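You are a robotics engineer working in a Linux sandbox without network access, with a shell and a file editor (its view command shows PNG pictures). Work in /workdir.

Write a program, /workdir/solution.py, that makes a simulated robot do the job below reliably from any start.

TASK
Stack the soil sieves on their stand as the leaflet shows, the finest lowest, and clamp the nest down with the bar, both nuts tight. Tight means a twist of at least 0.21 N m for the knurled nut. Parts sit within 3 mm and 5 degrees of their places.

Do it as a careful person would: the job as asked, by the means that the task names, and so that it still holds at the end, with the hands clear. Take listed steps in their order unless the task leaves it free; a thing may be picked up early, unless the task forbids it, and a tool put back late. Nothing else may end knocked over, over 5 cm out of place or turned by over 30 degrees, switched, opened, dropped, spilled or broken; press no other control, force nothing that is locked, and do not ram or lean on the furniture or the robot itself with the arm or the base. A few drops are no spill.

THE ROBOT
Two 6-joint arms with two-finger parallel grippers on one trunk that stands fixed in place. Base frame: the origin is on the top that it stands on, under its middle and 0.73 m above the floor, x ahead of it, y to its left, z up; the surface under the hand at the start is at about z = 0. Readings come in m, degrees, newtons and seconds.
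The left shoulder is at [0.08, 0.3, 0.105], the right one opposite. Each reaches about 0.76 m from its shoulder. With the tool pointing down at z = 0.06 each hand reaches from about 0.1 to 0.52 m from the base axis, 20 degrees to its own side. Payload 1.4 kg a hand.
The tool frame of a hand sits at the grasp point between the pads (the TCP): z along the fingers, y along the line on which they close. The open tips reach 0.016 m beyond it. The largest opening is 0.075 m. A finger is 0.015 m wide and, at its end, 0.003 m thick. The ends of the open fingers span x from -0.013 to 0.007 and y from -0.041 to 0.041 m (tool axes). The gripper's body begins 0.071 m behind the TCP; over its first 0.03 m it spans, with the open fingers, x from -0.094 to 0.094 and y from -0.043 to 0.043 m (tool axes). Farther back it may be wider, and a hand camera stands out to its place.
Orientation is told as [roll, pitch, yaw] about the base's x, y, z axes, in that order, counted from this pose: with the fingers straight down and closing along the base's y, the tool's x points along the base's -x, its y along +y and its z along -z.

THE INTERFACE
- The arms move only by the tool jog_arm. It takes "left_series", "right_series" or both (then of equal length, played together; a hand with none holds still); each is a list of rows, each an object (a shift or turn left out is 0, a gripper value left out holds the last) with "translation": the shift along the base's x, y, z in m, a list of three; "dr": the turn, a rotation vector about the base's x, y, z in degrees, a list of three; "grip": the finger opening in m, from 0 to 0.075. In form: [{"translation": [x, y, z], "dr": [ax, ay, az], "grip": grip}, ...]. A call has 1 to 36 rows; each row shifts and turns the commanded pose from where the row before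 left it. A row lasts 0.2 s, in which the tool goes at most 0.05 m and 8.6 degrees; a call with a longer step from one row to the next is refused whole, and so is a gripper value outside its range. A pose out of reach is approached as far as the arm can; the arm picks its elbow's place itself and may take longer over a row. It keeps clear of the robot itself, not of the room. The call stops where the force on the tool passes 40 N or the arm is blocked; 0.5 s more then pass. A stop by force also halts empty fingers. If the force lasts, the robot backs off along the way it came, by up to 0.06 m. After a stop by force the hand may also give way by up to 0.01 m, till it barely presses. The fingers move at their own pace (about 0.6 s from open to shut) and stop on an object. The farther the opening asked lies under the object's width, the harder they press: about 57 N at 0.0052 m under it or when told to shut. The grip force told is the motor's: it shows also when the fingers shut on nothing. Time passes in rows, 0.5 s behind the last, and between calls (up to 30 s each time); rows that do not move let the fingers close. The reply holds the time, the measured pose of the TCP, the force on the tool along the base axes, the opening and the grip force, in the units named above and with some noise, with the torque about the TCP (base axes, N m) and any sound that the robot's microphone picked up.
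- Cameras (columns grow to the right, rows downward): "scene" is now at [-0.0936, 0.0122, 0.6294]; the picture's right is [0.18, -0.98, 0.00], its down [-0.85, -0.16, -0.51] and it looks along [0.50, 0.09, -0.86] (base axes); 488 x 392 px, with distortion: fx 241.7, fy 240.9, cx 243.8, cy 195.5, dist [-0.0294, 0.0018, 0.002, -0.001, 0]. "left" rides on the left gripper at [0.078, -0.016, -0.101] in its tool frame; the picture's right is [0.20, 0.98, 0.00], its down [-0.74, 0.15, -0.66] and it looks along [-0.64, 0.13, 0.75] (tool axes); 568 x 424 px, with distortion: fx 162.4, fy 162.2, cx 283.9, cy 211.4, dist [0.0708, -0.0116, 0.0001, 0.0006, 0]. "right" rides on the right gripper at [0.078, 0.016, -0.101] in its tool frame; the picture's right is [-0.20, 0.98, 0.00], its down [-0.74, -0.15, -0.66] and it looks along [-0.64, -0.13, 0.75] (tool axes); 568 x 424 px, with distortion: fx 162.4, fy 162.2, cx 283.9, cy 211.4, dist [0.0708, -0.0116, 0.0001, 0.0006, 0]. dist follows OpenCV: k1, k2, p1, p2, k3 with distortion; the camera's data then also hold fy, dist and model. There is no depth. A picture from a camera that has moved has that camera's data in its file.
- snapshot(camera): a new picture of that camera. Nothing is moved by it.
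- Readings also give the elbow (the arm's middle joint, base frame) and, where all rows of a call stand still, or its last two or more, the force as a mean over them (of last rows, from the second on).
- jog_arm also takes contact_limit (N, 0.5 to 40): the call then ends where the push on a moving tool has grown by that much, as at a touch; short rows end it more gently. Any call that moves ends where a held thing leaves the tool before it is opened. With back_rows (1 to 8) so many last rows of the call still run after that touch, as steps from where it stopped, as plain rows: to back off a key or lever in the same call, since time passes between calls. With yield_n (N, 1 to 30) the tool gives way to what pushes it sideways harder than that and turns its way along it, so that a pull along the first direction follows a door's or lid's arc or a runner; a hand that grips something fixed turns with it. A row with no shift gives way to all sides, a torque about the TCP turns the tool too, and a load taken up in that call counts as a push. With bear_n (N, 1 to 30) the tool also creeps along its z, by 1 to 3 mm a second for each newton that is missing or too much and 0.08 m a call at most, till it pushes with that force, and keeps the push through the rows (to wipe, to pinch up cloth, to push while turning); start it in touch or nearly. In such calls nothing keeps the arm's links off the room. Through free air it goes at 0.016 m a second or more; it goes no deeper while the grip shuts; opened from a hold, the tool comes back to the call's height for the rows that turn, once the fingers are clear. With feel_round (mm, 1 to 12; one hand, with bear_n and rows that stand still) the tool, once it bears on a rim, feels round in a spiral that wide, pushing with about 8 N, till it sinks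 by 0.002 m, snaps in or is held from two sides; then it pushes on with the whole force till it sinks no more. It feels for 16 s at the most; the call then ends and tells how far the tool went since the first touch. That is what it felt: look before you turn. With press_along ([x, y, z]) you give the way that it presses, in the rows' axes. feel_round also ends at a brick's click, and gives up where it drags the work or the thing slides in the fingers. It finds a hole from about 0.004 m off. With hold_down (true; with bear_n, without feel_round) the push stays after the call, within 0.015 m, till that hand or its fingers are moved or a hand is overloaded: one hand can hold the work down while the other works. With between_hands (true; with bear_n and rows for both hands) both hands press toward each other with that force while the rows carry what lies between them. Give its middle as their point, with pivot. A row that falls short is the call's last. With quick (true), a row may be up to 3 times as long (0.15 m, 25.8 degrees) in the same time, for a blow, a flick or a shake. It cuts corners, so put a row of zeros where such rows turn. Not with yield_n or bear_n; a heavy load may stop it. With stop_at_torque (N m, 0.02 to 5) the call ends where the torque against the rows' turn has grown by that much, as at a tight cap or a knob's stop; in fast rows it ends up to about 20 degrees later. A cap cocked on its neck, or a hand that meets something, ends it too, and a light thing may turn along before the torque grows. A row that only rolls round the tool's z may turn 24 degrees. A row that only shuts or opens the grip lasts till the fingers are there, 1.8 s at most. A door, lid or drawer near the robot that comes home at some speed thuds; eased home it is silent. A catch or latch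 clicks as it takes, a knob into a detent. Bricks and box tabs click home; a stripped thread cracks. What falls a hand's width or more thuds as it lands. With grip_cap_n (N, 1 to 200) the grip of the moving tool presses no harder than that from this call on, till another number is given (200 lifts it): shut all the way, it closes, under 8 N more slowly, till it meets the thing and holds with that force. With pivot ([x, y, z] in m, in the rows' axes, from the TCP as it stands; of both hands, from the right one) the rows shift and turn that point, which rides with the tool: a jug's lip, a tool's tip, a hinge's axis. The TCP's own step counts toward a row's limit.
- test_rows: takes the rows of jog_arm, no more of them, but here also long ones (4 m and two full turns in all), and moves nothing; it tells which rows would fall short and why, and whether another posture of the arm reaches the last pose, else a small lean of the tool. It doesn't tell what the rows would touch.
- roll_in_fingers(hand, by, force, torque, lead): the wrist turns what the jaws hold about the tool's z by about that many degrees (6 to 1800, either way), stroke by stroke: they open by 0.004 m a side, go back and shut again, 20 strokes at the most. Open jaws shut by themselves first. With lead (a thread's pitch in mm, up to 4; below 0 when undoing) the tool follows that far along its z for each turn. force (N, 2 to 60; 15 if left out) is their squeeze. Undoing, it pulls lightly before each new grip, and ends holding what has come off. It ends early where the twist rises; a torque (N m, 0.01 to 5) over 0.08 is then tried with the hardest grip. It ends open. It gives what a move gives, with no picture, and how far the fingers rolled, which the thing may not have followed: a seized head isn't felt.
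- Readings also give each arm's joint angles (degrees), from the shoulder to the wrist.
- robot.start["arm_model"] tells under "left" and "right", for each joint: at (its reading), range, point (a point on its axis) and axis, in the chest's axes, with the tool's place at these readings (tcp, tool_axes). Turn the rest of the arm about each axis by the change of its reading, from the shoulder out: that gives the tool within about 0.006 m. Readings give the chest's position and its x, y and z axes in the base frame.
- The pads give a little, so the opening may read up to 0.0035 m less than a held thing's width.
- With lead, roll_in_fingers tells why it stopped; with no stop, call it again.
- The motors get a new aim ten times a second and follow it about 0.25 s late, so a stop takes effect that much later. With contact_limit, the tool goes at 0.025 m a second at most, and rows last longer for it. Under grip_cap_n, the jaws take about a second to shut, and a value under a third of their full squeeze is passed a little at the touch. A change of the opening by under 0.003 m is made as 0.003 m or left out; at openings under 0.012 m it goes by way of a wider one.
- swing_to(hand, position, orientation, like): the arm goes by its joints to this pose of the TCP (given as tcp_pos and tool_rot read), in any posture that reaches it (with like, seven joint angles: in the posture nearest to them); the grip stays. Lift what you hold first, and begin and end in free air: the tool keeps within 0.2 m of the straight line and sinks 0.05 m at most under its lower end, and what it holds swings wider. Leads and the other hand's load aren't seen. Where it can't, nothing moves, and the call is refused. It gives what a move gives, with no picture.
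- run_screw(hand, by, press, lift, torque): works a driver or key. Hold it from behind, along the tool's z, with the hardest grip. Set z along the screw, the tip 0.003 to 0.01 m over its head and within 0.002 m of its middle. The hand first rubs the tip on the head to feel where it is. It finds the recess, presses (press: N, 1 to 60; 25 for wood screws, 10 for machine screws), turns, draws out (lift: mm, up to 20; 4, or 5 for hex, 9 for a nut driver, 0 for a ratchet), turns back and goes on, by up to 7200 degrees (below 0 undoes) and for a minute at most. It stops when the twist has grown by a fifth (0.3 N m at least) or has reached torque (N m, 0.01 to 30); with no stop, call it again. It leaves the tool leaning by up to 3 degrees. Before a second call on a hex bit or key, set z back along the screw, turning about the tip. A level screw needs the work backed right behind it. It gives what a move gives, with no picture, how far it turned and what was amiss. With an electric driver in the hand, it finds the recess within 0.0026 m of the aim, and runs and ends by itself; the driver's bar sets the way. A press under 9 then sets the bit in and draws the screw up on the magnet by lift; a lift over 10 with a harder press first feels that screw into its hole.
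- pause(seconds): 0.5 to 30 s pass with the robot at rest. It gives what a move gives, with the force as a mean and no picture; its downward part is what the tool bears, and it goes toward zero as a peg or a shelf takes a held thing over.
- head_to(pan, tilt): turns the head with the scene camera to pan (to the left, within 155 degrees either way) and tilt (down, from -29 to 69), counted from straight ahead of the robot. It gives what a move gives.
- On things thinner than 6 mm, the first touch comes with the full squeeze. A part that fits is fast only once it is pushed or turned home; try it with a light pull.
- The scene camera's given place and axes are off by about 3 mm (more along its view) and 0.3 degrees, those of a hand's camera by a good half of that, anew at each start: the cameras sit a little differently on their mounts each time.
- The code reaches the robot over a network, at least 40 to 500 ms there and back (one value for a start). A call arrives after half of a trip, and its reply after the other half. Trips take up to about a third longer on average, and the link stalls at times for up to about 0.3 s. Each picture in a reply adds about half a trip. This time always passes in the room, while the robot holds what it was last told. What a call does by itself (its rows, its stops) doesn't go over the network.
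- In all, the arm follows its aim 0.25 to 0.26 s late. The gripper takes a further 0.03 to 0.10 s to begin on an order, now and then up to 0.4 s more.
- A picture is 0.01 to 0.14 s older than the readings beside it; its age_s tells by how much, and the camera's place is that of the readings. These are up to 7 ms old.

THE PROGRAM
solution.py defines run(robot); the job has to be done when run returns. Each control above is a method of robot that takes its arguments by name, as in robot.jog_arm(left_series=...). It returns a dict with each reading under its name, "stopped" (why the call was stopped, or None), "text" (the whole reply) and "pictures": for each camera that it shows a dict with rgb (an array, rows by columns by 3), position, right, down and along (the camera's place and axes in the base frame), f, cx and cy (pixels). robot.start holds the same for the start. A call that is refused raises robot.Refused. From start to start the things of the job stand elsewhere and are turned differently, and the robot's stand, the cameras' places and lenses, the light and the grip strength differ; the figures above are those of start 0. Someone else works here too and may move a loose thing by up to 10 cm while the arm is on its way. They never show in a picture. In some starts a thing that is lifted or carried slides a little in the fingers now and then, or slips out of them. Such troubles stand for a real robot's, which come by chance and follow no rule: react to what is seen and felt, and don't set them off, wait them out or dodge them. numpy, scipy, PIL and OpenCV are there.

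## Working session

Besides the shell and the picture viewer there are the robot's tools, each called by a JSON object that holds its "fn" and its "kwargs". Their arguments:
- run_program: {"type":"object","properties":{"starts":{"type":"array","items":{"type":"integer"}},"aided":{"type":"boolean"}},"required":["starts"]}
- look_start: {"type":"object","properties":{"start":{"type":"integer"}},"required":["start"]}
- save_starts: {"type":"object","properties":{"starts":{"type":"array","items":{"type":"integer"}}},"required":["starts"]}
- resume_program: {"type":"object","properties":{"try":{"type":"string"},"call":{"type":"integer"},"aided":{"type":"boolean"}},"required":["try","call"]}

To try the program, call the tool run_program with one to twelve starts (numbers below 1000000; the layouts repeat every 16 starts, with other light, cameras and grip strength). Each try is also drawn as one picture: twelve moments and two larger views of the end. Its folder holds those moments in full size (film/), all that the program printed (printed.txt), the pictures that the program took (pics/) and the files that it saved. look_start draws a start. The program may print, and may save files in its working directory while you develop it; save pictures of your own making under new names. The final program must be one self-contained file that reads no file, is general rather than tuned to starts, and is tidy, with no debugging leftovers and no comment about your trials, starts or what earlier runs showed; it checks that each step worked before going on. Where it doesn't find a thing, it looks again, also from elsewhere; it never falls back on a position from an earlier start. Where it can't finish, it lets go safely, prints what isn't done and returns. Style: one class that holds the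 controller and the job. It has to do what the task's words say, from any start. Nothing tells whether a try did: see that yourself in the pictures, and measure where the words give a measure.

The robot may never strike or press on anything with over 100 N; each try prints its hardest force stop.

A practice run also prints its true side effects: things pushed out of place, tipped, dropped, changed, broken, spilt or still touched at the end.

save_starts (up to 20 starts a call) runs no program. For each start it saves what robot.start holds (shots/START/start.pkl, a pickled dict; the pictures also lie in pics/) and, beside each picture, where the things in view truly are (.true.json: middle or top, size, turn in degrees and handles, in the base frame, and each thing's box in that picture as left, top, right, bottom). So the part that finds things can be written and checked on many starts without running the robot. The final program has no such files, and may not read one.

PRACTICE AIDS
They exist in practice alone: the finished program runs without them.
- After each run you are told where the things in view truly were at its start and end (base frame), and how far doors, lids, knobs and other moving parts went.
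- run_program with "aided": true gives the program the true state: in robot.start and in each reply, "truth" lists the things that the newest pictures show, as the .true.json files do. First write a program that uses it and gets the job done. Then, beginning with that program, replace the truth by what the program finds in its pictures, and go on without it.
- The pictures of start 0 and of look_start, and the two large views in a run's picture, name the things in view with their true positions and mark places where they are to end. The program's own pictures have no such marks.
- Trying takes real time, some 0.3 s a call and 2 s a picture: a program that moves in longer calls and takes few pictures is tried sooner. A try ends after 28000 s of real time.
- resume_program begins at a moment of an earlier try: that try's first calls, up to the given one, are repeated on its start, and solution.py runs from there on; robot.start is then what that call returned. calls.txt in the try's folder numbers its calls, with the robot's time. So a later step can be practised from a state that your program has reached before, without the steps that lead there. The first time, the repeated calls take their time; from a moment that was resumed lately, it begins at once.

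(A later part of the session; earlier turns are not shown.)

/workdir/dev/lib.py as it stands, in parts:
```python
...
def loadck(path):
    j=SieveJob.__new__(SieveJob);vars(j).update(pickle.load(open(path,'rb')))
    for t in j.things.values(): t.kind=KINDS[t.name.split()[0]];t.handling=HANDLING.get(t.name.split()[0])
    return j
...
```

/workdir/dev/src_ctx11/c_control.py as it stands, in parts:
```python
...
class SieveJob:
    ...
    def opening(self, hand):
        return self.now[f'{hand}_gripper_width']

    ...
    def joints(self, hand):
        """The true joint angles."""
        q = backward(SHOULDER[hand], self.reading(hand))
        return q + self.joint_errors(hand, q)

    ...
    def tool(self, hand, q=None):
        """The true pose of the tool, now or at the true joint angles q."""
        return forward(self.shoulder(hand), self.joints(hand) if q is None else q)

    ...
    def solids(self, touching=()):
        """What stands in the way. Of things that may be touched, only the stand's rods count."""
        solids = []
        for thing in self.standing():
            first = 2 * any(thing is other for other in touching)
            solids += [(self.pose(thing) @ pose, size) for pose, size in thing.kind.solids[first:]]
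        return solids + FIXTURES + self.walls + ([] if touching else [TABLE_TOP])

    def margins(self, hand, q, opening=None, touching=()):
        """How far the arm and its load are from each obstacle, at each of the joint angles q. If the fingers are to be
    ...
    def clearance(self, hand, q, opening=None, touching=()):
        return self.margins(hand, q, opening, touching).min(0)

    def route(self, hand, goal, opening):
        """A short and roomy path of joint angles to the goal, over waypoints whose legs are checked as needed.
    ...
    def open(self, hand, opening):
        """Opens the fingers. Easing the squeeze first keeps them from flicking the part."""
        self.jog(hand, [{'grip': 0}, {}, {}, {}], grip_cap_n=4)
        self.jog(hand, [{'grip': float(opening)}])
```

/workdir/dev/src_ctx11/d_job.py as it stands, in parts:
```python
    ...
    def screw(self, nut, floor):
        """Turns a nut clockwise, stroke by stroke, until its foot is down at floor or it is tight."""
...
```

```bash
cd /workdir && cat > /tmp/r.py <<'E'
exec(open('/workdir/dev/lib.py').read())
j=loadck('/workdir/runs/043_start151/ck_410.pkl')
print(j.clearance('right',j.joints('right')), j.tool('right')[:3,3])
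m=j.margins('right',j.joints('right')[None]);print(m.ravel().round(3), m.argmin(), len(j.solids()))
class X(Exception):pass
def travel(hand,goal,grip=None):
    p=j.route(hand,goal,max(grip or 0,j.opening(hand)))
    for a,b in zip(p,p[1:]):
        M=j.margins(hand,np.linspace(a,b,30));print(M.min(0).round(3),M.argmin(0))
    raise X
j.travel=travel
j.park=lambda h:None
try:j.screw(j.nuts[1],0)
except X:pass
E
OMP_NUM_THREADS=1 python3 /tmp/r.py; sed -n 1,140p src/a_model.py
```

```text
-0.006906959823232504 [0.1809 0.1601 0.2369]
[ 0.197  0.197  0.432  0.448  0.234  0.249  0.084  0.192  0.535  0.124  0.134  0.203  0.177  0.152  0.127  0.229  0.177  0.192  0.065  0.08   0.089  0.53   0.176  0.077
  0.223  0.167  0.221  0.151  0.261  0.606  0.222  0.069  0.066  0.065  0.047 -0.     0.012 -0.007  0.041  0.008  0.387  0.443  0.206  0.2    0.038  0.143  0.574  0.066
  0.071  0.15   0.123  0.096  0.069  0.178  0.129  0.14   0.018  0.033  0.044  0.526  0.236  0.189  0.229  0.166  0.399  0.401  0.57   0.625  0.224  0.053  0.075  0.129
  0.13   0.102  0.113  0.071  0.039  0.035] 37 29
"""Stacks the soil sieves on their stand and clamps the nest with the bar and the two nuts.

Things are found by matching drawings of them with the pictures. Each sighting feeds a Kalman filter
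that holds the places of the things and the errors of the arms' readings. Lengths are in metres and
angles in degrees; a pose is a 4 x 4 matrix, and most helpers also take whole stacks of poses.
"""
from collections import Counter
from contextlib import suppress
from itertools import product
from types import SimpleNamespace as Rec

import cv2
import numpy as np
from numpy.linalg import inv, norm
from scipy.sparse.csgraph import dijkstra
from scipy.spatial.transform import Rotation

# ---------------------------------------------------------------------------------------- geometry

X, Y, Z = range(3)


def shift(x=0.0, y=0.0, z=0.0):
    offset = np.stack(np.broadcast_arrays(x, y, z), -1)
    pose = np.zeros(offset.shape[:-1] + (4, 4)) + np.eye(4)
    pose[..., :3, 3] = offset
    return pose


def turn(axis, degrees):
    angle, i, j = np.radians(degrees), (axis + 1) % 3, (axis + 2) % 3
    pose = np.zeros(np.shape(angle) + (4, 4)) + np.eye(4)
    pose[..., i, i] = pose[..., j, j] = np.cos(angle)
    pose[..., j, i], pose[..., i, j] = np.sin(angle), -np.sin(angle)
    return pose


def frame(position, rotation):
    pose = shift(*position)
    pose[:3, :3] = rotation.as_matrix()
    return pose


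def placed(x, y, z, yaw, roll, pitch):
    return shift(x, y, z) @ turn(Z, yaw) @ turn(X, roll) @ turn(Y, pitch)


def carry(pose, points):
    return np.asarray(points) @ np.swapaxes(pose[..., :3, :3], -1, -2) + pose[..., None, :3, 3]


def gap(pose, origin):
    """The shift and the rotation vector (in radians) that lead from origin to pose."""
    return np.r_[pose[:3, 3] - origin[:3, 3], Rotation.from_matrix(pose[:3, :3] @ origin[:3, :3].T).as_rotvec()]


def stepped(pose, step):
    """The pose after a step as gap tells it."""
    return frame(pose[:3, 3] + step[:3], Rotation.from_rotvec(step[3:]) * Rotation.from_matrix(pose[:3, :3]))


def between(start, end, count):
    return np.array([stepped(start, gap(end, start) * share) for share in np.linspace(0, 1, count + 1)])


def spread(metres, degrees):
    """The covariance of a pose that is uncertain by so much."""
    return np.diag([metres ** 2] * 3 + [np.radians(degrees) ** 2] * 3)


def heading(pose):
    return np.degrees(np.arctan2(pose[..., 1, 0], pose[..., 0, 0]))


def lean(pose):
    return np.degrees(np.arccos(np.clip(pose[..., 2, 2], -1, 1)))


# ----------------------------------------------------------------------------------------- the arms

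SIDE = {'left': 1, 'right': -1}
OTHER = {'left': 'right', 'right': 'left'}
SHOULDER = {hand: shift(.06, .3 * side, .105) for hand, side in SIDE.items()}
LOWEST = np.array([-148, -88, 2, -88, -88, -118])
HIGHEST = np.array([148, 118, 175, 88, 88, 118])
DOWN = turn(Y, 180)
WRIST_TO_TCP = shift(.044, 0, .1663)


def links(shoulder, q):
    """The poses of upper arm, forearm, wrist and tool at the joint angles q."""
    upper = shoulder @ turn(Z, q[..., 0]) @ shift(x=.02) @ turn(Y, q[..., 1])
    fore = upper @ shift(z=.264) @ turn(Y, q[..., 2] - 90)
    wrist = fore @ shift(.245, 0, .06) @ turn(Y, q[..., 3] - 90)
    return upper, fore, wrist, wrist @ shift(z=-.074) @ turn(X, q[..., 4]) @ turn(Z, q[..., 5]) @ DOWN @ WRIST_TO_TCP


def forward(shoulder, q):
    return links(shoulder, q)[-1]


def backward(shoulder, tool):
    """The joint angles for a pose of the tool; they are NaN where it is out of reach."""
    tool = inv(shoulder) @ tool
    x, y, z = np.moveaxis((tool @ inv(WRIST_TO_TCP))[..., :3, 3], -1, 0)
    yaw = np.arctan2(y, x)
    wrist = turn(Z, -np.degrees(yaw)) @ tool @ DOWN
    pitch = np.arctan2(wrist[..., 0, 2], wrist[..., 2, 2])
    out, up = np.hypot(x, y) - .02 + .074 * np.sin(pitch), z + .074 * np.cos(pitch)
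    span, upper, fore = np.hypot(out, up), .264, np.hypot(.245, .06)
    with np.errstate(invalid='ignore'):
        lift = np.arctan2(out, up) - np.arccos((upper ** 2 + span ** 2 - fore ** 2) / (2 * upper * span))
        bend = np.arccos((span ** 2 - upper ** 2 - fore ** 2) / (2 * upper * fore)) + np.arctan2(.06, .245)
    swing, roll = np.arcsin(np.clip(-wrist[..., 1, 2], -1, 1)), np.arctan2(wrist[..., 1, 0], wrist[..., 1, 1])
    return np.degrees(np.stack([yaw, lift, bend, pitch - lift - bend + np.pi, swing, roll], -1))


def leeway(q):
    """How far the joints stay from their limits and from the stretched arm."""
    return np.nan_to_num(np.minimum(np.minimum(q - LOWEST, HIGHEST - q).min(-1), q[..., 2] - 22), nan=-99)


def weight_on(q):
    """The relative torque that gravity puts on each joint."""
    upper, fore, wrist = np.moveaxis(np.radians(np.cumsum(q[..., 1:4], -1) - [0, 104, 180]), -1, 0)
    swing = np.radians(q[..., 4])
    hand = -np.sin(wrist) * (.3 + .7 * np.cos(swing))
    return np.stack([0 * hand, np.sin(upper) + .7 * np.cos(fore) + .3 * hand, np.cos(fore) + .4 * hand, hand,
                     -np.sin(swing) * np.cos(wrist), 0 * hand], -1)


def pointing(azimuth, tilt):
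    """The tool leaning so that its fingers point towards azimuth; they close along a level line."""
    return turn(Z, azimuth) @ turn(Y, -np.asarray(tilt)) @ DOWN


def tilt_of(tool):
    return np.degrees(np.arctan2(-tool[2, 0], -tool[2, 2]))

Traceback (most recent call last):
  File "/tmp/r.py", line 13, in <module>
    try:j.screw(j.nuts[1],0)
        ~~~~~~~^^^^^^^^^^^^^
  File "/workdir/solution.py", line 1576, in screw
    plans = [(hand, grip, self.arc(hand, self.seat(nut), grip)) for hand in SIDE for grip in self.grips(nut)]
                                         ~~~~~~~~~^^^^^
  File "/workdir/solution.py", line 1209, in seat
    return self.pose(self.stand) @ shift(part.rod * ROD_OFFSET, 0, part.handling.seat)
           ~~~~~~~~~^^^^^^^^^^^^
  File "/workdir/solution.py", line 743, in pose
    pose = placed(*(self.state if state is None else state)[thing.slots])
  File "/workdir/solution.py", line 45, in placed
    return shift(x, y, z) @ turn(Z, yaw) @ turn(X, roll) @ turn(Y, pitch)
                                           ~~~~^^^^^^^^^
  File "/workdir/solution.py", line 31, in turn
    angle, i, j = np.radians(degrees), (axis + 1) % 3, (axis + 2) % 3
                                        ~~~~~^~~
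TypeError: unsupported operand type(s) for +: 'type' and 'int'
```

{"fn": "run_program", "kwargs": {"starts": [156,157,158,159,160,161,162,163,164,165,166,167]}}

```text
start 156: the program ran to its end; ended at 993 s after 557 calls; force stops 0; side effects: none; picture: runs/044_start156/film.png
truly, at the start (base frame, m): sieve stand middle [0.342, 0.072, 0.096], turned -167.0 degrees; sieve pan middle [0.523, -0.243, 0.015], turned 81.0 degrees; blue sieve middle [0.304, 0.46, 0.018], turned 5.0 degrees; green sieve middle [0.304, -0.364, 0.018], turned -96.0 degrees; yellow sieve middle [0.415, 0.285, 0.018], turned -87.0 degrees; red sieve middle [0.182, -0.113, 0.018], turned -135.0 degrees; sieve lid middle [0.266, 0.27, 0.017], turned -176.0 degrees; clamp bar middle [0.558, 0.502, 0.008], turned 50.0 degrees; knurled nut middle [0.384, -0.095, 0.01], turned 6.0 degrees; knurled nut middle [0.505, -0.373, 0.01], turned 10.0 degrees; soil bag packet middle [0.64, -0.4, 0.025], turned -86.0 degrees; sieve leaflet middle [0.609, 0.08, 0.133], turned -90.0 degrees
truly, at the end (base frame, m): sieve stand middle [0.342, 0.072, 0.096], turned -167.0 degrees; sieve pan middle [0.342, 0.074, 0.032], turned 115.0 degrees; blue sieve middle [0.342, 0.073, 0.058], turned -43.0 degrees; green sieve middle [0.342, 0.072, 0.086], turned -36.0 degrees; yellow sieve middle [0.341, 0.072, 0.114], turned -115.0 degrees; red sieve middle [0.342, 0.072, 0.142], turned -105.0 degrees; sieve lid middle [0.341, 0.072, 0.169], turned 130.0 degrees; clamp bar middle [0.342, 0.072, 0.171], turned 13.0 degrees; knurled nut middle [0.418, 0.09, 0.19], turned 74.0 degrees; knurled nut middle [0.265, 0.055, 0.189], turned -107.0 degrees
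real 2445 s, 557 calls

start 157: the program ran to its end; ended at 1135 s after 539 calls; force stops 0; side effects: none; picture: runs/044_start157/film.png
truly, at the start (base frame, m): sieve stand middle [0.315, 0.048, 0.096], turned 87.0 degrees; sieve pan middle [0.426, -0.147, 0.015], turned 90.0 degrees; blue sieve middle [0.341, 0.431, 0.018], turned 95.0 degrees; green sieve middle [0.273, -0.333, 0.018], turned 13.0 degrees; yellow sieve middle [0.422, 0.228, 0.018], turned -87.0 degrees; red sieve middle [0.272, -0.161, 0.018], turned 112.0 degrees; sieve lid middle [0.249, 0.258, 0.017], turned -125.0 degrees; clamp bar middle [0.533, 0.461, 0.008], turned -176.0 degrees; knurled nut middle [0.386, -0.274, 0.01], turned -84.0 degrees; knurled nut middle [0.405, -0.396, 0.01], turned -21.0 degrees; soil bag packet middle [0.64, -0.4, 0.025], turned -86.0 degrees; sieve leaflet middle [0.621, 0.076, 0.133], turned -91.0 degrees
truly, at the end (base frame, m): sieve stand middle [0.315, 0.048, 0.096], turned 87.0 degrees; sieve pan middle [0.314, 0.048, 0.033], turned 146.0 degrees; blue sieve middle [0.314, 0.047, 0.058], turned 2.0 degrees; green sieve middle [0.314, 0.047, 0.086], turned 106.0 degrees; yellow sieve middle [0.315, 0.047, 0.114], turned -127.0 degrees; red sieve middle [0.315, 0.047, 0.142], turned 133.0 degrees; sieve lid middle [0.315, 0.047, 0.169], turned 172.0 degrees; clamp bar middle [0.315, 0.048, 0.171], turned 87.0 degrees; knurled nut middle [0.311, -0.03, 0.19], turned 14.0 degrees; knurled nut middle [0.319, 0.126, 0.189], turned -164.0 degrees
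real 2604 s, 539 calls

start 158: the program ran to its end; ended at 1140 s after 601 calls; force stops 0; side effects: none; picture: runs/044_start158/film.png
truly, at the start (base frame, m): sieve stand middle [0.331, -0.12, 0.096], turned -7.0 degrees; sieve pan middle [0.422, -0.344, 0.015], turned -147.0 degrees; blue sieve middle [0.186, 0.256, 0.018], turned -66.0 degrees; green sieve middle [0.358, -0.55, 0.018], turned 132.0 degrees; yellow sieve middle [0.292, 0.054, 0.018], turned 84.0 degrees; red sieve middle [0.201, -0.282, 0.018], turned -30.0 degrees; sieve lid middle [0.146, -0.016, 0.017], turned -173.0 degrees; clamp bar middle [0.534, 0.271, 0.008], turned 164.0 degrees; knurled nut middle [0.61, -0.356, 0.01], turned 174.0 degrees; knurled nut middle [0.161, -0.402, 0.01], turned -146.0 degrees; sieve leaflet middle [0.614, -0.049, 0.133], turned -89.0 degrees; soil bag packet middle [0.64, -0.6, 0.025], turned -86.0 degrees
truly, at the end (base frame, m): sieve stand middle [0.33, -0.121, 0.096], turned -8.0 degrees; sieve pan middle [0.331, -0.12, 0.032], turned -118.0 degrees; blue sieve middle [0.332, -0.121, 0.058], turned -109.0 degrees; green sieve middle [0.331, -0.12, 0.086], turned -168.0 degrees; yellow sieve middle [0.332, -0.12, 0.114], turned 65.0 degrees; red sieve middle [0.332, -0.121, 0.142], turned -67.0 degrees; sieve lid middle [0.332, -0.121, 0.169], turned 143.0 degrees; clamp bar middle [0.331, -0.12, 0.171], turned 172.0 degrees; knurled nut middle [0.408, -0.131, 0.189], turned 68.0 degrees; knurled nut middle [0.253, -0.11, 0.19], turned 4.0 degrees
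real 2612 s, 601 calls

start 159: the program ran to its end; ended at 1244 s after 570 calls; force stops 0; side effects: none; picture: runs/044_start159/film.png
truly, at the start (base frame, m): sieve stand middle [0.388, -0.111, 0.096], turned -106.0 degrees; sieve pan middle [0.474, -0.397, 0.015], turned -163.0 degrees; blue sieve middle [0.128, 0.152, 0.018], turned -71.0 degrees; green sieve middle [0.289, -0.585, 0.018], turned -177.0 degrees; yellow sieve middle [0.345, 0.088, 0.018], turned -60.0 degrees; red sieve middle [0.218, -0.274, 0.018], turned -83.0 degrees; sieve lid middle [0.134, -0.052, 0.017], turned -152.0 degrees; clamp bar middle [0.367, 0.282, 0.008], turned 76.0 degrees; knurled nut middle [0.356, -0.307, 0.01], turned 66.0 degrees; sieve leaflet middle [0.615, -0.097, 0.133], turned -89.0 degrees; soil bag packet middle [0.64, -0.6, 0.025], turned -86.0 degrees
truly, at the end (base frame, m): sieve stand middle [0.388, -0.111, 0.096], turned -106.0 degrees; sieve pan middle [0.387, -0.11, 0.032], turned -97.0 degrees; blue sieve middle [0.387, -0.11, 0.058], turned -130.0 degrees; green sieve middle [0.387, -0.109, 0.086], turned -82.0 degrees; yellow sieve middle [0.386, -0.11, 0.114], turned -83.0 degrees; red sieve middle [0.387, -0.11, 0.142], turned -33.0 degrees; sieve lid middle [0.387, -0.11, 0.169], turned 160.0 degrees; clamp bar middle [0.388, -0.11, 0.171], turned 74.0 degrees; knurled nut middle [0.366, -0.186, 0.19], turned 147.0 degrees; knurled nut middle [0.41, -0.036, 0.189], turned 3.0 degrees
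real 2926 s, 570 calls

start 160: the program ran to its end; ended at 1011 s after 566 calls; force stops 0; side effects: none; picture: runs/044_start160/film.png
truly, at the start (base frame, m): sieve stand middle [0.378, 0.066, 0.096], turned 110.0 degrees; sieve pan middle [0.417, -0.164, 0.015], turned -86.0 degrees; blue sieve middle [0.183, 0.515, 0.018], turned -82.0 degrees; green sieve middle [0.264, -0.362, 0.018], turned 160.0 degrees; yellow sieve middle [0.407, 0.345, 0.018], turned -102.0 degrees; red sieve middle [0.18, -0.127, 0.018], turned -139.0 degrees; sieve lid middle [0.156, 0.194, 0.017], turned 94.0 degrees; clamp bar middle [0.501, 0.517, 0.008], turned -153.0 degrees; knurled nut middle [0.623, -0.271, 0.01], turned -139.0 degrees; knurled nut middle [0.386, -0.397, 0.01], turned -16.0 degrees; soil bag packet middle [0.64, -0.4, 0.025], turned -86.0 degrees; sieve leaflet middle [0.624, 0.101, 0.133], turned -90.0 degrees
truly, at the end (base frame, m): sieve stand middle [0.378, 0.066, 0.096], turned 110.0 degrees; sieve pan middle [0.377, 0.065, 0.032], turned -66.0 degrees; blue sieve middle [0.378, 0.065, 0.058], turned 154.0 degrees; green sieve middle [0.378, 0.066, 0.086], turned -70.0 degrees; yellow sieve middle [0.378, 0.065, 0.114], turned -140.0 degrees; red sieve middle [0.377, 0.065, 0.142], turned -95.0 degrees; sieve lid middle [0.378, 0.066, 0.169], turned 29.0 degrees; clamp bar middle [0.379, 0.065, 0.171], turned 110.0 degrees; knurled nut middle [0.405, -0.008, 0.189], turned 131.0 degrees; knurled nut middle [0.351, 0.139, 0.19], turned 96.0 degrees
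real 2499 s, 566 calls

start 161: the program ran to its end; ended at 1140 s after 571 calls; force stops 0; side effects: none; picture: runs/044_start161/film.png
truly, at the start (base frame, m): sieve stand middle [0.384, -0.078, 0.096], turned 99.0 degrees; sieve pan middle [0.43, -0.332, 0.015], turned -105.0 degrees; blue sieve middle [0.465, 0.389, 0.018], turned 46.0 degrees; green sieve middle [0.245, -0.514, 0.018], turned 92.0 degrees; yellow sieve middle [0.473, 0.174, 0.018], turned -111.0 degrees; red sieve middle [0.246, -0.3, 0.018], turned 92.0 degrees; sieve lid middle [0.124, -0.074, 0.017], turned -95.0 degrees; clamp bar middle [0.21, 0.127, 0.008], turned -177.0 degrees; knurled nut middle [0.414, -0.539, 0.01], turned 101.0 degrees; knurled nut middle [0.45, -0.453, 0.01], turned 92.0 degrees; sieve leaflet middle [0.619, -0.144, 0.133], turned -91.0 degrees; soil bag packet middle [0.64, -0.6, 0.025], turned -86.0 degrees
truly, at the end (base frame, m): sieve stand middle [0.385, -0.078, 0.096], turned 99.0 degrees; sieve pan middle [0.384, -0.079, 0.032], turned -11.0 degrees; blue sieve middle [0.383, -0.078, 0.058], turned -22.0 degrees; green sieve middle [0.384, -0.079, 0.086], turned -140.0 degrees; yellow sieve middle [0.384, -0.078, 0.114], turned -146.0 degrees; red sieve middle [0.384, -0.077, 0.142], turned 148.0 degrees; sieve lid middle [0.383, -0.077, 0.169], turned -128.0 degrees; clamp bar middle [0.384, -0.078, 0.171], turned 99.0 degrees; knurled nut middle [0.373, -0.001, 0.189], turned 33.0 degrees; knurled nut middle [0.396, -0.155, 0.19], turned -168.0 degrees
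real 2675 s, 571 calls

start 162: the program ran to its end; ended at 1026 s after 597 calls; force stops 0; side effects: none; picture: runs/044_start162/film.png
truly, at the start (base frame, m): sieve stand middle [0.28, -0.013, 0.096], turned -176.0 degrees; sieve pan middle [0.416, -0.244, 0.015], turned -87.0 degrees; blue sieve middle [0.287, 0.361, 0.018], turned -77.0 degrees; green sieve middle [0.403, -0.509, 0.018], turned -119.0 degrees; yellow sieve middle [0.396, 0.222, 0.018], turned -90.0 degrees; red sieve middle [0.19, -0.219, 0.018], turned -102.0 degrees; sieve lid middle [0.225, 0.152, 0.017], turned -81.0 degrees; clamp bar middle [0.525, 0.39, 0.008], turned -161.0 degrees; knurled nut middle [0.328, -0.373, 0.01], turned 149.0 degrees; knurled nut middle [0.532, -0.209, 0.01], turned 11.0 degrees; sieve leaflet middle [0.611, 0.068, 0.133], turned -90.0 degrees; soil bag packet middle [0.64, -0.5, 0.025], turned -86.0 degrees
truly, at the end (base frame, m): sieve stand middle [0.28, -0.013, 0.096], turned -176.0 degrees; sieve pan middle [0.28, -0.013, 0.032], turned -63.0 degrees; blue sieve middle [0.281, -0.013, 0.058], turned -89.0 degrees; green sieve middle [0.281, -0.014, 0.086], turned -60.0 degrees; yellow sieve middle [0.28, -0.013, 0.114], turned -119.0 degrees; red sieve middle [0.28, -0.013, 0.142], turned -82.0 degrees; sieve lid middle [0.28, -0.012, 0.169], turned -102.0 degrees; clamp bar middle [0.281, -0.013, 0.171], turned -176.0 degrees; knurled nut middle [0.203, -0.019, 0.19], turned -69.0 degrees; knurled nut middle [0.358, -0.008, 0.189], turned -88.0 degrees
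real 2409 s, 597 calls

start 163: the program ran to its end; ended at 1017 s after 580 calls; force stops 0; side effects: none; picture: runs/044_start163/film.png
truly, at the start (base frame, m): sieve stand middle [0.248, -0.031, 0.096], turned 9.0 degrees; sieve pan middle [0.407, -0.205, 0.015], turned -7.0 degrees; blue sieve middle [0.252, 0.295, 0.018], turned -147.0 degrees; green sieve middle [0.24, -0.359, 0.018], turned -7.0 degrees; yellow sieve middle [0.42, 0.145, 0.018], turned 67.0 degrees; red sieve middle [0.156, -0.201, 0.018], turned 7.0 degrees; sieve lid middle [0.18, 0.133, 0.017], turned 23.0 degrees; clamp bar middle [0.579, 0.342, 0.008], turned -148.0 degrees; knurled nut middle [0.301, -0.487, 0.01], turned 52.0 degrees; knurled nut middle [0.392, -0.301, 0.01], turned -9.0 degrees; soil bag packet middle [0.64, -0.5, 0.025], turned -86.0 degrees; sieve leaflet middle [0.613, -0.03, 0.133], turned -89.0 degrees
truly, at the end (base frame, m): sieve stand middle [0.248, -0.031, 0.096], turned 9.0 degrees; sieve pan middle [0.248, -0.032, 0.032], turned 3.0 degrees; blue sieve middle [0.249, -0.031, 0.058], turned -120.0 degrees; green sieve middle [0.249, -0.031, 0.086], turned -4.0 degrees; yellow sieve middle [0.249, -0.031, 0.114], turned 58.0 degrees; red sieve middle [0.249, -0.031, 0.142], turned 27.0 degrees; sieve lid middle [0.248, -0.03, 0.169], turned 7.0 degrees; clamp bar middle [0.248, -0.031, 0.171], turned -171.0 degrees; knurled nut middle [0.171, -0.043, 0.19], turned -153.0 degrees; knurled nut middle [0.325, -0.019, 0.189], turned -108.0 degrees
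real 2521 s, 580 calls

start 164: the program ran to its end; ended at 1263 s after 660 calls; force stops 0; side effects: none; picture: runs/044_start164/film.png
truly, at the start (base frame, m): sieve stand middle [0.357, -0.117, 0.096], turned 11.0 degrees; sieve pan middle [0.614, -0.427, 0.015], turned 154.0 degrees; blue sieve middle [0.215, 0.238, 0.018], turned -92.0 degrees; green sieve middle [0.16, -0.44, 0.018], turned 81.0 degrees; yellow sieve middle [0.432, 0.094, 0.018], turned 100.0 degrees; red sieve middle [0.334, -0.305, 0.018], turned -141.0 degrees; sieve lid middle [0.257, 0.084, 0.017], turned 145.0 degrees; clamp bar middle [0.531, 0.288, 0.008], turned -29.0 degrees; knurled nut middle [0.289, -0.466, 0.01], turned -65.0 degrees; knurled nut middle [0.354, -0.527, 0.01], turned 152.0 degrees; sieve leaflet middle [0.611, -0.03, 0.133], turned -90.0 degrees; soil bag packet middle [0.64, -0.6, 0.025], turned -86.0 degrees
truly, at the end (base frame, m): sieve stand middle [0.357, -0.117, 0.096], turned 11.0 degrees; sieve pan middle [0.357, -0.116, 0.032], turned -161.0 degrees; blue sieve middle [0.357, -0.116, 0.058], turned -75.0 degrees; green sieve middle [0.356, -0.116, 0.086], turned 164.0 degrees; yellow sieve middle [0.357, -0.116, 0.114], turned 83.0 degrees; red sieve middle [0.357, -0.115, 0.142], turned -105.0 degrees; sieve lid middle [0.357, -0.115, 0.169], turned 114.0 degrees; clamp bar middle [0.357, -0.116, 0.171], turned -169.0 degrees; knurled nut middle [0.433, -0.102, 0.189], turned -136.0 degrees; knurled nut middle [0.28, -0.132, 0.19], turned -83.0 degrees
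real 3005 s, 660 calls

start 165: the program ran to its end; ended at 1187 s after 566 calls; force stops 0; side effects: none; picture: runs/044_start165/film.png
truly, at the start (base frame, m): sieve stand middle [0.296, 0.039, 0.096], turned -17.0 degrees; sieve pan middle [0.423, -0.318, 0.015], turned -96.0 degrees; blue sieve middle [0.255, 0.407, 0.018], turned -90.0 degrees; green sieve middle [0.254, -0.317, 0.018], turned -178.0 degrees; yellow sieve middle [0.419, 0.225, 0.018], turned -81.0 degrees; red sieve middle [0.183, -0.133, 0.018], turned 18.0 degrees; sieve lid middle [0.249, 0.219, 0.017], turned -90.0 degrees; clamp bar middle [0.406, 0.534, 0.008], turned 9.0 degrees; knurled nut middle [0.534, -0.45, 0.01], turned -95.0 degrees; soil bag packet middle [0.64, -0.45, 0.025], turned -86.0 degrees; sieve leaflet middle [0.611, -0.029, 0.133], turned -91.0 degrees
truly, at the end (base frame, m): sieve stand middle [0.296, 0.039, 0.096], turned -17.0 degrees; sieve pan middle [0.297, 0.038, 0.032], turned -96.0 degrees; blue sieve middle [0.298, 0.039, 0.058], turned -131.0 degrees; green sieve middle [0.298, 0.039, 0.086], turned 153.0 degrees; yellow sieve middle [0.297, 0.038, 0.114], turned -117.0 degrees; red sieve middle [0.296, 0.038, 0.142], turned 42.0 degrees; sieve lid middle [0.296, 0.037, 0.169], turned -131.0 degrees; clamp bar middle [0.296, 0.038, 0.171], turned -17.0 degrees; knurled nut middle [0.371, 0.016, 0.19], turned 32.0 degrees; knurled nut middle [0.222, 0.062, 0.189], turned 170.0 degrees
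real 2839 s, 566 calls

start 166: the program ran to its end; ended at 1061 s after 552 calls; force stops 0; side effects: none; picture: runs/044_start166/film.png
truly, at the start (base frame, m): sieve stand middle [0.39, -0.018, 0.096], turned 90.0 degrees; sieve pan middle [0.437, -0.53, 0.015], turned -44.0 degrees; blue sieve middle [0.219, 0.348, 0.018], turned -92.0 degrees; green sieve middle [0.228, -0.372, 0.018], turned 120.0 degrees; yellow sieve middle [0.391, 0.159, 0.018], turned -87.0 degrees; red sieve middle [0.273, -0.199, 0.018], turned -73.0 degrees; sieve lid middle [0.251, 0.214, 0.017], turned -168.0 degrees; clamp bar middle [0.47, 0.364, 0.008], turned 87.0 degrees; knurled nut middle [0.499, -0.35, 0.01], turned -76.0 degrees; knurled nut middle [0.434, -0.36, 0.01], turned 94.0 degrees; sieve leaflet middle [0.624, -0.056, 0.133], turned -90.0 degrees; soil bag packet middle [0.64, -0.5, 0.025], turned -86.0 degrees
truly, at the end (base frame, m): sieve stand middle [0.39, -0.018, 0.096], turned 90.0 degrees; sieve pan middle [0.389, -0.019, 0.032], turned 46.0 degrees; blue sieve middle [0.39, -0.018, 0.058], turned 152.0 degrees; green sieve middle [0.389, -0.018, 0.086], turned -121.0 degrees; yellow sieve middle [0.39, -0.019, 0.114], turned -88.0 degrees; red sieve middle [0.39, -0.018, 0.142], turned -56.0 degrees; sieve lid middle [0.391, -0.019, 0.169], turned 162.0 degrees; clamp bar middle [0.389, -0.017, 0.171], turned -90.0 degrees; knurled nut middle [0.39, 0.06, 0.189], turned -146.0 degrees; knurled nut middle [0.39, -0.096, 0.189], turned 160.0 degrees
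real 2520 s, 552 calls

start 167: the program ran to its end; ended at 1232 s after 628 calls; force stops 0; side effects: none; picture: runs/044_start167/film.png
truly, at the start (base frame, m): sieve stand middle [0.247, 0.179, 0.096], turned 17.0 degrees; sieve pan middle [0.406, -0.02, 0.015], turned -12.0 degrees; blue sieve middle [0.381, 0.58, 0.018], turned -28.0 degrees; green sieve middle [0.171, -0.161, 0.018], turned -98.0 degrees; yellow sieve middle [0.422, 0.411, 0.018], turned -82.0 degrees; red sieve middle [0.157, -0.01, 0.018], turned 40.0 degrees; sieve lid middle [0.281, 0.38, 0.017], turned -108.0 degrees; clamp bar middle [0.586, 0.594, 0.008], turned 130.0 degrees; knurled nut middle [0.368, -0.137, 0.01], turned -99.0 degrees; knurled nut middle [0.607, -0.157, 0.01], turned -112.0 degrees; soil bag packet middle [0.64, -0.3, 0.025], turned -86.0 degrees; sieve leaflet middle [0.604, 0.096, 0.133], turned -93.0 degrees
truly, at the end (base frame, m): sieve stand middle [0.247, 0.179, 0.096], turned 17.0 degrees; sieve pan middle [0.248, 0.179, 0.032], turned 37.0 degrees; blue sieve middle [0.248, 0.179, 0.058], turned -64.0 degrees; green sieve middle [0.248, 0.179, 0.086], turned -28.0 degrees; yellow sieve middle [0.248, 0.178, 0.114], turned -127.0 degrees; red sieve middle [0.248, 0.178, 0.142], turned 87.0 degrees; sieve lid middle [0.249, 0.178, 0.169], turned -176.0 degrees; clamp bar middle [0.247, 0.179, 0.171], turned -163.0 degrees; knurled nut middle [0.322, 0.202, 0.19], turned -19.0 degrees; knurled nut middle [0.172, 0.157, 0.189], turned 123.0 degrees
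real 2940 s, 628 calls
```

```bash
cd /workdir && python3 dev/brief.py 044 | cut -c1-220 | head -90; grep -c "route.*room -" runs/044_*/out.txt | grep -v ":0"; tail -qn 1 runs/044_*/printed.txt | head -3; grep -h "The nest is\|Not done" runs/044_*/out.txt | sort | uniq -c
```

```text
## start156 p0.9 b2.4 g0.4 y0.4 r0.5 l0.3 b1.0 n0.6 n0.5 strokes 43
## start157 p2.2 b0.4 g1.7 y1.2 r1.2 l1.1 b1.5 n1.0 n0.6 strokes 41
   ! slide red @141 5mm 1deg
## start158 p0.4 b0.9 g0.2 y0.9 r0.9 l1.4 b1.5 n0.9 n0.6 strokes 44
## start159 p0.3 b0.3 g1.0 y1.6 r1.2 l0.4 b0.4 n0.1 n1.0 strokes 44
   false x2: @14 l sight yellow sc 0.00 ev 47 su 0.3 | @341 r sight nut 2 sc 0.06 ev 55 su 0.7
   ! #341 put on nut 2 yet: the nut 2 was not where it had been.
## start160 p1.1 b1.5 g0.4 y1.7 r0.7 l0.5 b1.0 n0.7 n0.1 strokes 40
## start161 p0.8 b1.2 g0.7 y1.0 r0.7 l0.2 b0.8 n0.4 n0.3 strokes 44
   ! slide bar @206 4mm 0deg
## start162 p0.3 b0.7 g1.3 y0.4 r0.5 l0.8 b0.2 n0.7 n0.5 strokes 43
   ! slide red @157 4mm 2deg
## start163 p1.8 b0.8 g0.4 y1.4 r1.2 l0.4 b1.0 n0.8 n0.6 strokes 42
## start164 p0.2 b0.3 g0.7 y0.3 r0.9 l2.2 b1.3 n0.5 n0.7 strokes 47
   false x1: @62 r sight blue sc 0.04 ev 322 su 4.5
   ! slide pan @37 4mm 2deg
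   ! #62 fit the blue yet: the blue was not where it had been.
   ! #288 put on nut 1 yet: the nut 1 does not go into its seat.
## start165 p0.7 b2.3 g1.6 y1.1 r0.0 l0.8 b0.5 n0.8 n0.8 strokes 44
   false x1: @23 r sight red sc 0.00 ev 36 su 0.2
## start166 p0.6 b2.3 g0.5 y1.4 r0.1 l0.2 b1.7 n0.4 n0.9 strokes 40
   false x1: @25 r sight red sc 0.00 ev 19 su 0.9
## start167 p0.6 b0.6 g0.2 y0.9 r0.8 l0.9 b0.7 n0.9 n0.1 strokes 44
   false x1: @414 r watch nut 2 None
runs/044_start158/out.txt:1
runs/044_start160/out.txt:1
runs/044_start163/out.txt:1
runs/044_start167/out.txt:1
real 2445 s, 557 calls
real 2604 s, 539 calls
real 2612 s, 601 calls
     12 The nest is stacked and clamped.
```

```bash
cd /workdir && grep -n "MARK next put on nut 1" runs/044_start164/out.txt; awk '/MARK next put on nut 1/{f=1} f{print; n++} n>150{exit}' runs/044_start164/out.txt | grep -v "sight stand" | cut -c1-175
```

```text
464:== MARK next put on nut 1 250 real 830 []
== MARK next put on nut 1 250 real 830 []
  route right 3 0.2s room 0.024
  #251 jog_ r 12 t472.1 [0.285, -0.3, 0.4403] F [-0.6, 0.8, 0.5] T [0.04, 0.05, -0.06] w 0.0641 0.0   
CHOOSE nut 1 -1 3.95 right ('tilt 28', array([-0.005 ,  0.    ,  0.0195])) 0.3s
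CHOOSE nut 2 1 3.90 right ('tilt 36', array([-0.005 ,  0.    ,  0.0195])) 0.2s
CHOOSE nut 1 1 3.90 right ('tilt 36', array([-0.005 ,  0.    ,  0.0195])) 0.2s
CHOOSE nut 2 -1 3.95 right ('tilt 28', array([-0.005 ,  0.    ,  0.0195])) 0.3s
CHOOSE nut 1 -1 3.95 right ('tilt 28', array([-0.005 ,  0.    ,  0.0195])) 0.3s
  route right 3 0.3s room 0.030
  #253 jog_ r 16 t478.4 [0.3538, -0.5168, 0.0555] F [-1.1, 1.2, 1.2] T [0.01, 0.05, -0.01] w 0.0509 0.1   
  #254 jog_ r 2 t479.5 [0.3533, -0.5172, 0.0529] F [0.2, 0.3, 1.6] T [0.02, 0.05, -0.07] w 0.0509 0.1   
  @255 r sight nut 1 True sc 0.94 ev 52 su 0.3 d [-0.5 -0.7 -0.2  0.1 -0.  -0. ] [0.3546, -0.5278, 0.0, 0.0]
  @255 r sight nut 2 True sc 0.87 ev 36 su 0.1 d [0.  0.  0.3 0.1 0.  0. ] [0.2892, -0.4666, 0.0, 0.0]
  #256 jog_ r 3 t481.5 [0.3531, -0.5168, 0.0396] F [0.0, -0.6, 2.0] T [0.01, 0.01, 0.01] w 0.0509 0.0   
  @257 r sight nut 1 True sc 0.91 ev 55 su 0.2 d [-0.3 -0.1  0.4  0.1 -0.   0. ] [0.3545, -0.5279, 0.0, 0.0]
  #258 jog_ r 11 t485.0 [0.3527, -0.5176, 0.0131] F [0.4, 0.1, 1.0] T [0.04, 0.08, -0.01] w 0.0509 0.0   {'contact_limit': 20}
  @259 r sight nut 1 True sc 0.90 ev 62 su 0.1 d [ 0.1 -0.2 -0.   0.   0.   0.1] [0.3545, -0.5278, 0.0, 0.0]
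  #260 jog_ r 1 t486.7 [0.352, -0.5168, 0.0122] F [1.1, 0.2, 3.8] T [0.02, 0.11, -0.04] w 0.0306 53.3   {'grip_cap_n': 200}
  #261 jog_ r 7 t488.8 [0.3531, -0.5173, 0.0497] F [0.2, -0.5, -1.3] T [0.0, -0.02, 0.0] w 0.0306 53.6   
  @262 r watch nut 1 True sc 0.92 ev 30 su 1.8 d [0.7 1.  0.3 0.4 0.  0.1] [ 4.7  1.1 19.5] lean 0.3
  route right 4 0.8s room 0.007
  #263 jog_ r 25 t496.1 [0.2845, -0.1419, 0.2194] F [0.1, 0.1, -0.9] T [-0.04, 0.02, 0.0] w 0.0306 54.0   
  @264 r watch nut 1 True sc 0.95 ev 30 su 0.2 d [ 0.1  0.1  0.3  0.3 -0.  -0. ] [ 4.7  1.1 19.5] lean 0.1
  #265 jog_ r 4 t498.4 [0.2831, -0.1421, 0.2139] F [1.6, 0.5, 2.5] T [-0.05, 0.04, 0.0] w 0.0306 54.3   
  @266 r watch nut 1 True sc 0.97 ev 30 su 0.3 d [ 0.   0.1  0.3  0.3 -0.1 -0. ] [ 4.7  1.  19.5] lean 0.4
   MISS at 12: [-0.1 -1.8 11.9 -0.2  0.4  0. ]
  #267 jog_ r 4 t500.8 [0.2826, -0.1398, 0.2092] F [3.3, 0.9, 1.1] T [-0.03, 0.02, 0.05] w 0.0306 54.2   
  @268 r watch nut 1 True sc 0.96 ev 30 su 0.3 d [ 0.   0.   0.2  0.4 -0.1 -0.1] [ 4.7  1.  19.5] lean 0.1
   MISS at 8: [-0.4  0.5  7.3  0.  -0.1  0.3]
  #269 jog_ r 9 t504.2 [0.2829, -0.1396, 0.2053] F [1.7, -1.2, 9.5] T [-0.09, -0.03, 0.02] w 0.0306 54.3   
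  @270 r watch nut 1 True sc 0.94 ev 30 su 0.3 d [ 0.   0.   0.2  0.5 -0.1 -0.1] [ 4.7  1.  19.5] lean 1.0
   MISS at 0: [ 0.3  1.1  3.9  0.5 -0.9  0.4]
  #271 jog_ r 6 t507.0 [0.2838, -0.1402, 0.2124] F [-2.5, 0.0, -2.4] T [0.01, -0.04, -0.03] w 0.0306 54.0   
  @272 r watch nut 1 True sc 0.96 ev 30 su 0.3 d [ 0.1  0.1  0.4  0.3 -0.  -0. ] [ 4.7  1.  19.6] lean 0.2
   MISS at 12: [ 0.5  0.4 10.6 -0.1  0.2 -0.2]
  #273 jog_ r 3 t509.2 [0.2824, -0.1411, 0.2089] F [2.4, 0.9, 1.9] T [-0.06, 0.01, -0.02] w 0.0306 53.9   
  @274 r watch nut 1 True sc 0.95 ev 30 su 0.3 d [ 0.1  0.   0.4  0.3 -0.  -0. ] [ 4.7  1.  19.6] lean 0.7
   MISS at 8: [-1.1 -0.5  7.  -0.3  0.7 -0.1]
  #275 jog_ r 9 t512.6 [0.2819, -0.1405, 0.2053] F [0.1, -1.5, 11.6] T [-0.08, -0.01, 0.01] w 0.0306 53.6   
  @276 r watch nut 1 True sc 0.95 ev 30 su 0.2 d [ 0.   0.   0.1  0.4 -0.1 -0.1] [ 4.7  1.  19.6] lean 0.3
   MISS at 0: [-1.1  0.2  3.7  0.2 -0.3 -0. ]
  #277 jog_ r 6 t515.4 [0.2835, -0.1397, 0.212] F [-1.7, -1.1, -3.0] T [0.02, -0.01, -0.04] w 0.0306 54.0   
  @278 r watch nut 1 True sc 0.95 ev 30 su 0.5 d [ 0.   0.   0.3  0.6 -0.1 -0.1] [ 4.7  1.  19.7] lean 0.1
   MISS at 12: [ 0.3  1.  10.3  0.1  0.  -0.1]
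  #279 jog_ r 3 t517.6 [0.2824, -0.1401, 0.2087] F [2.4, 1.4, 2.4] T [-0.01, 0.04, 0.01] w 0.0306 53.8   
  @280 r watch nut 1 True sc 0.96 ev 30 su 0.2 d [ 0.   0.1  0.2  0.3 -0.1 -0. ] [ 4.7  1.  19.7] lean 0.4
   MISS at 8: [-0.9  0.5  6.8 -0.1  0.4 -0. ]
  #281 jog_ r 8 t520.8 [0.2825, -0.1405, 0.2054] F [-0.1, -0.4, 12.7] T [-0.06, -0.07, -0.01] w 0.0306 54.5   
  @282 r watch nut 1 True sc 0.95 ev 30 su 0.2 d [ 0.   0.   0.1  0.4 -0.1 -0.1] [ 4.7  1.  19.7] lean 0.3
   MISS at 0: [-0.6  0.3  3.8  0.3 -0.1 -0.1]
  #283 jog_ r 6 t523.7 [0.2838, -0.1398, 0.2113] F [-1.6, -1.2, -2.5] T [0.04, 0.02, -0.03] w 0.0306 53.5   
  @284 r watch nut 1 True sc 0.96 ev 30 su 0.3 d [ 0.   0.1  0.3  0.4 -0.1 -0.1] [ 4.6  0.9 19.7] lean 0.2
   MISS at 12: [ 0.5  0.9  9.5  0.2  0.1 -0.1]
  #285 jog_ r 2 t525.7 [0.2832, -0.1398, 0.2098] F [1.4, -0.5, 0.8] T [0.07, 0.05, -0.01] w 0.0306 53.9   
  @286 r watch nut 1 True sc 0.93 ev 30 su 0.2 d [ 0.   0.   0.1  0.4 -0.1 -0. ] [ 4.6  0.9 19.7] lean 0.3
   MISS at 8: [-0.2  0.9  7.9 -0.1  0.3  0.2]
  #287 jog_ r 10 t529.3 [0.2825, -0.1412, 0.2049] F [-0.3, -1.5, 13.2] T [-0.09, -0.06, -0.02] w 0.0306 54.8   
  @288 r watch nut 1 True sc 0.96 ev 30 su 0.3 d [ 0.   0.   0.1  0.4 -0.1 -0.1] [ 4.6  0.9 19.7] lean 0.7
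   MISS at 0: [-0.5 -0.1  3.6  0.6 -0.5 -0.1]
Could not put on nut 1 yet: the nut 1 does not go into its seat.
== MARK failed 288 real 959 []
  #289 jog_ r 6 t532.6 [0.2839, -0.1428, 0.2374] F [-2.5, -0.7, -2.7] T [-0.07, -0.02, -0.05] w 0.0306 53.4   {'contact_limit': 15}
  @290 r watch nut 1 True sc 0.97 ev 30 su 0.4 d [ 0.   0.1  0.3  0.4 -0.1 -0.1] [ 4.6  0.9 19.7] lean 4.8
  route right 2 0.1s room 0.013
  #292 jog_ r 3 t535.2 [0.2818, -0.141, 0.2161] F [1.7, -1.1, 1.3] T [-0.01, 0.06, 0.04] w 0.0306 54.9   
  @293 r watch nut 1 True sc 0.96 ev 30 su 0.3 d [ 0.   0.1  0.3  0.4 -0.1 -0.1] [ 4.6  0.9 19.7] lean 0.3
  #294 jog_ r 3 t537.4 [0.2826, -0.1391, 0.2139] F [0.4, -1.1, 1.0] T [0.01, 0.0, 0.06] w 0.0306 54.5   
  @295 r watch nut 1 True sc 0.97 ev 30 su 0.3 d [ 0.1  0.1  0.2  0.4 -0.1 -0.1] [ 4.6  0.9 19.7] lean 0.2
   MISS at 12: [-0.6  1.4 12.1  0.1  0.1  0.4]
  #296 jog_ r 4 t539.8 [0.2842, -0.1388, 0.2098] F [2.7, -0.2, 1.4] T [0.0, 0.06, 0.01] w 0.0306 53.6   
  @297 r watch nut 1 True sc 0.94 ev 30 su 0.5 d [ 0.1  0.1  0.3  0.5 -0.1 -0.1] [ 4.6  0.9 19.8] lean 0.3
   MISS at 8: [ 1.   1.6  7.9 -0.3  0.   0.1]
  #298 jog_ r 3 t542.1 [0.2828, -0.1403, 0.2087] F [2.9, 1.3, 1.2] T [0.03, 0.02, 0.0] w 0.0306 53.9   
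  @299 r watch nut 1 True sc 0.96 ev 30 su 0.3 d [ 0.   0.   0.2  0.5 -0.1 -0.1] [ 4.6  0.9 19.8] lean 0.3
   MISS at 7: [-0.5  0.2  6.8 -0.3  0.1  0. ]
  #300 jog_ r 8 t545.3 [0.2832, -0.1408, 0.2051] F [-0.1, -1.1, 10.2] T [-0.09, -0.01, -0.01] w 0.0306 54.0   
  @301 r watch nut 1 True sc 0.92 ev 30 su 0.2 d [ 0.   0.1  0.2  0.3 -0.1 -0. ] [ 4.6  0.9 19.8] lean 0.5
   MISS at 0: [ 0.   0.2  3.7  0.4 -0.5 -0.1]
  #302 jog_ r 6 t548.1 [0.2846, -0.1404, 0.2116] F [-2.2, -0.2, -3.0] T [0.04, 0.01, -0.02] w 0.0306 54.2   
  @303 r watch nut 1 True sc 0.96 ev 30 su 0.4 d [ 0.   0.1  0.2  0.5 -0.1 -0.1] [ 4.6  0.9 19.8] lean 0.2
   MISS at 12: [ 1.   0.5  9.9  0.2  0.  -0.1]
  #304 jog_ r 3 t550.4 [0.283, -0.1409, 0.2081] F [2.2, 0.6, 1.9] T [0.03, 0.11, 0.03] w 0.0306 53.7   
  @305 r watch nut 1 True sc 0.96 ev 30 su 0.4 d [ 0.   0.   0.2  0.5 -0.1 -0.1] [ 4.6  0.9 19.8] lean 0.4
   MISS at 8: [-0.7 -0.   6.2 -0.   0.4  0. ]
  #306 jog_ r 8 t553.6 [0.2834, -0.1414, 0.2053] F [-1.7, 0.4, 5.9] T [-0.09, -0.06, -0.01] w 0.0306 53.6   
  @307 r watch nut 1 True sc 0.93 ev 30 su 0.2 d [ 0.   0.   0.2  0.4 -0.1 -0.1] [ 4.6  0.9 19.8] lean 0.4
   MISS at 0: [-0.1 -0.2  3.8  0.4 -0.1 -0.2]
  #308 jog_ r 6 t556.4 [0.2846, -0.1408, 0.2115] F [-2.9, -0.5, -1.2] T [0.07, 0.0, -0.03] w 0.0306 53.4   
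  @309 r watch nut 1 True sc 0.96 ev 30 su 0.5 d [ 0.1  0.1  0.3  0.6 -0.1 -0.1] [ 4.5  0.9 19.8] lean 0.3
   MISS at 12: [ 0.9  0.4  9.8  0.3  0.1 -0.1]
  #310 jog_ r 3 t558.6 [0.2839, -0.1418, 0.2089] F [-0.8, -0.8, -1.2] T [0.03, 0.01, 0.06] w 0.0306 54.2   
  @311 r watch nut 1 True sc 0.97 ev 30 su 0.3 d [ 0.   0.1  0.2  0.4 -0.1 -0.1] [ 4.5  0.9 19.8] lean 0.5
   MISS at 8: [ 0.4 -1.1  7.  -0.6  0.  -0. ]
  #312 jog_ r 9 t562.0 [0.2824, -0.1431, 0.202] F [2.8, 0.3, 6.6] T [-0.13, 0.36, 0.04] w 0.0306 54.3   
  @313 r watch nut 1 True sc 0.95 ev 30 su 0.1 d [ 0.  -0.   0.2  0.2 -0.  -0. ] [ 4.6  0.9 19.8] lean 0.8
   MISS at 0: [-0.9 -2.6  0.  -0.8  0.1  0. ]
  #314 jog_ r 16 t566.8 [0.278, -0.1383, 0.2011] F [-2.5, -4.2, -0.5] T [0.63, -0.13, 0.04] w 0.0304 53.8   {'stop_at_torque': 0.4}
  #316 jog_ r 4 t569.2 [0.2781, -0.1387, 0.2012] F [0.6, 2.0, 4.3] T [0.06, 0.03, 0.02] w 0.0313 6.2   {'grip_cap_n': 4}
  #317 jog_ r 1 t570.3 [0.2781, -0.1384, 0.2011] F [-0.2, -0.7, 0.7] T [0.0, 0.05, 0.05] w 0.0502 0.1   
  #318 jog_ r 5 t572.1 [0.2796, -0.1376, 0.2271] F [-0.5, -3.1, -3.0] T [0.02, 0.05, 0.04] w 0.0502 0.0   
  @319 r sight nut 1 True sc 0.95 ev 55 su 0.3 d [-0.2  0.2  1.3  0.8 -0.   0.2] [-0.0784, -0.0003, 0.1871, 0.0, 0.5376, 0.446]
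   SEAT nut 1 [-0.4 -0.3  0.1] 0.7
== MARK next run down nut 1 319 real 1072 []
  route right 3 0.2s room 0.015
  #320 jog_ r 14 t576.9 [0.2815, -0.1402, 0.2378] F [-1.1, 0.0, -0.7] T [0.05, -0.02, -0.06] w 0.0502 0.0   
  @321 r sight nut 1 True sc 0.91 ev 54 su 0.5 d [-0.2 -0.6  0.7  0.2 -0.   0.1] [-0.0784, -0.0003, 0.1868, 0.0, 0.0308, 0.0284]
  #322 jog_ r 3 t579.1 [0.281, -0.1411, 0.2238] F [1.2, 0.1, 3.0] T [-0.04, -0.03, -0.07] w 0.0502 0.0   
  @323 r sight nut 1 True sc 0.94 ev 53 su 0.2 d [ 0.1  0.1  0.4  0.1 -0.1 -0.2] [-0.0784, -0.0003, 0.1869, 0.0, -0.0325, 0.0474]
  #324 jog_ r 10 t582.8 [0.2799, -0.1403, 0.1983] F [1.3, -0.2, 2.5] T [-0.03, 0.06, 0.01] w 0.0502 0.1   {'contact_limit': 20}
  @325 r sight nut 1 True sc 0.95 ev 60 su 0.7 d [ 0.6  0.1  0.3  0.1 -0.  -0.1] [-0.0784, -0.0002, 0.187, 0.0, -0.0389, 0.0817]
  #326 jog_ r 9 t586.3 [0.2832, -0.14, 0.2017] F [-2.6, 0.1, -2.4] T [-0.06, -0.02, -0.01] w 0.0502 0.0   
  @327 r sight nut 1 True sc 0.95 ev 65 su 0.4 d [ 0.2 -0.3  0.5  0.1  0.   0. ] [-0.0785, -0.0002, 0.187, 0.0, -0.0406, 0.0887]
   CLOSE nut 1 [ 0.4 -0.2 -0.4]
  #328 jog_ r 1 t588.4 [0.2824, -0.1389, 0.2015] F [1.4, -0.5, 2.1] T [-0.01, 0.02, 0.04] w 0.0304 54.4   {'grip_cap_n': 200}
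  #329 jog_ r 16 t592.4 [0.2814, -0.1394, 0.1998] F [0.3, -4.6, 1.1] T [0.22, 0.12, 0.02] w 0.0302 54.1   {'stop_at_torque': 0.4}
   STROKE [np.float64(0.1866)] []
  #330 jog_ r 4 t593.9 [0.2814, -0.1394, 0.1999] F [1.3, -4.0, 0.5] T [0.11, -0.02, 0.03] w 0.031 6.2   {'grip_cap_n': 4}
  #331 jog_ r 1 t595.1 [0.2813, -0.1388, 0.2002] F [0.5, -1.5, -0.5] T [-0.05, -0.01, 0.03] w 0.05 0.0   
  #332 jog_ r 16 t599.1 [0.2825, -0.14, 0.2016] F [-1.1, 0.5, 0.3] T [-0.08, -0.02, -0.02] w 0.05 0.1   
```

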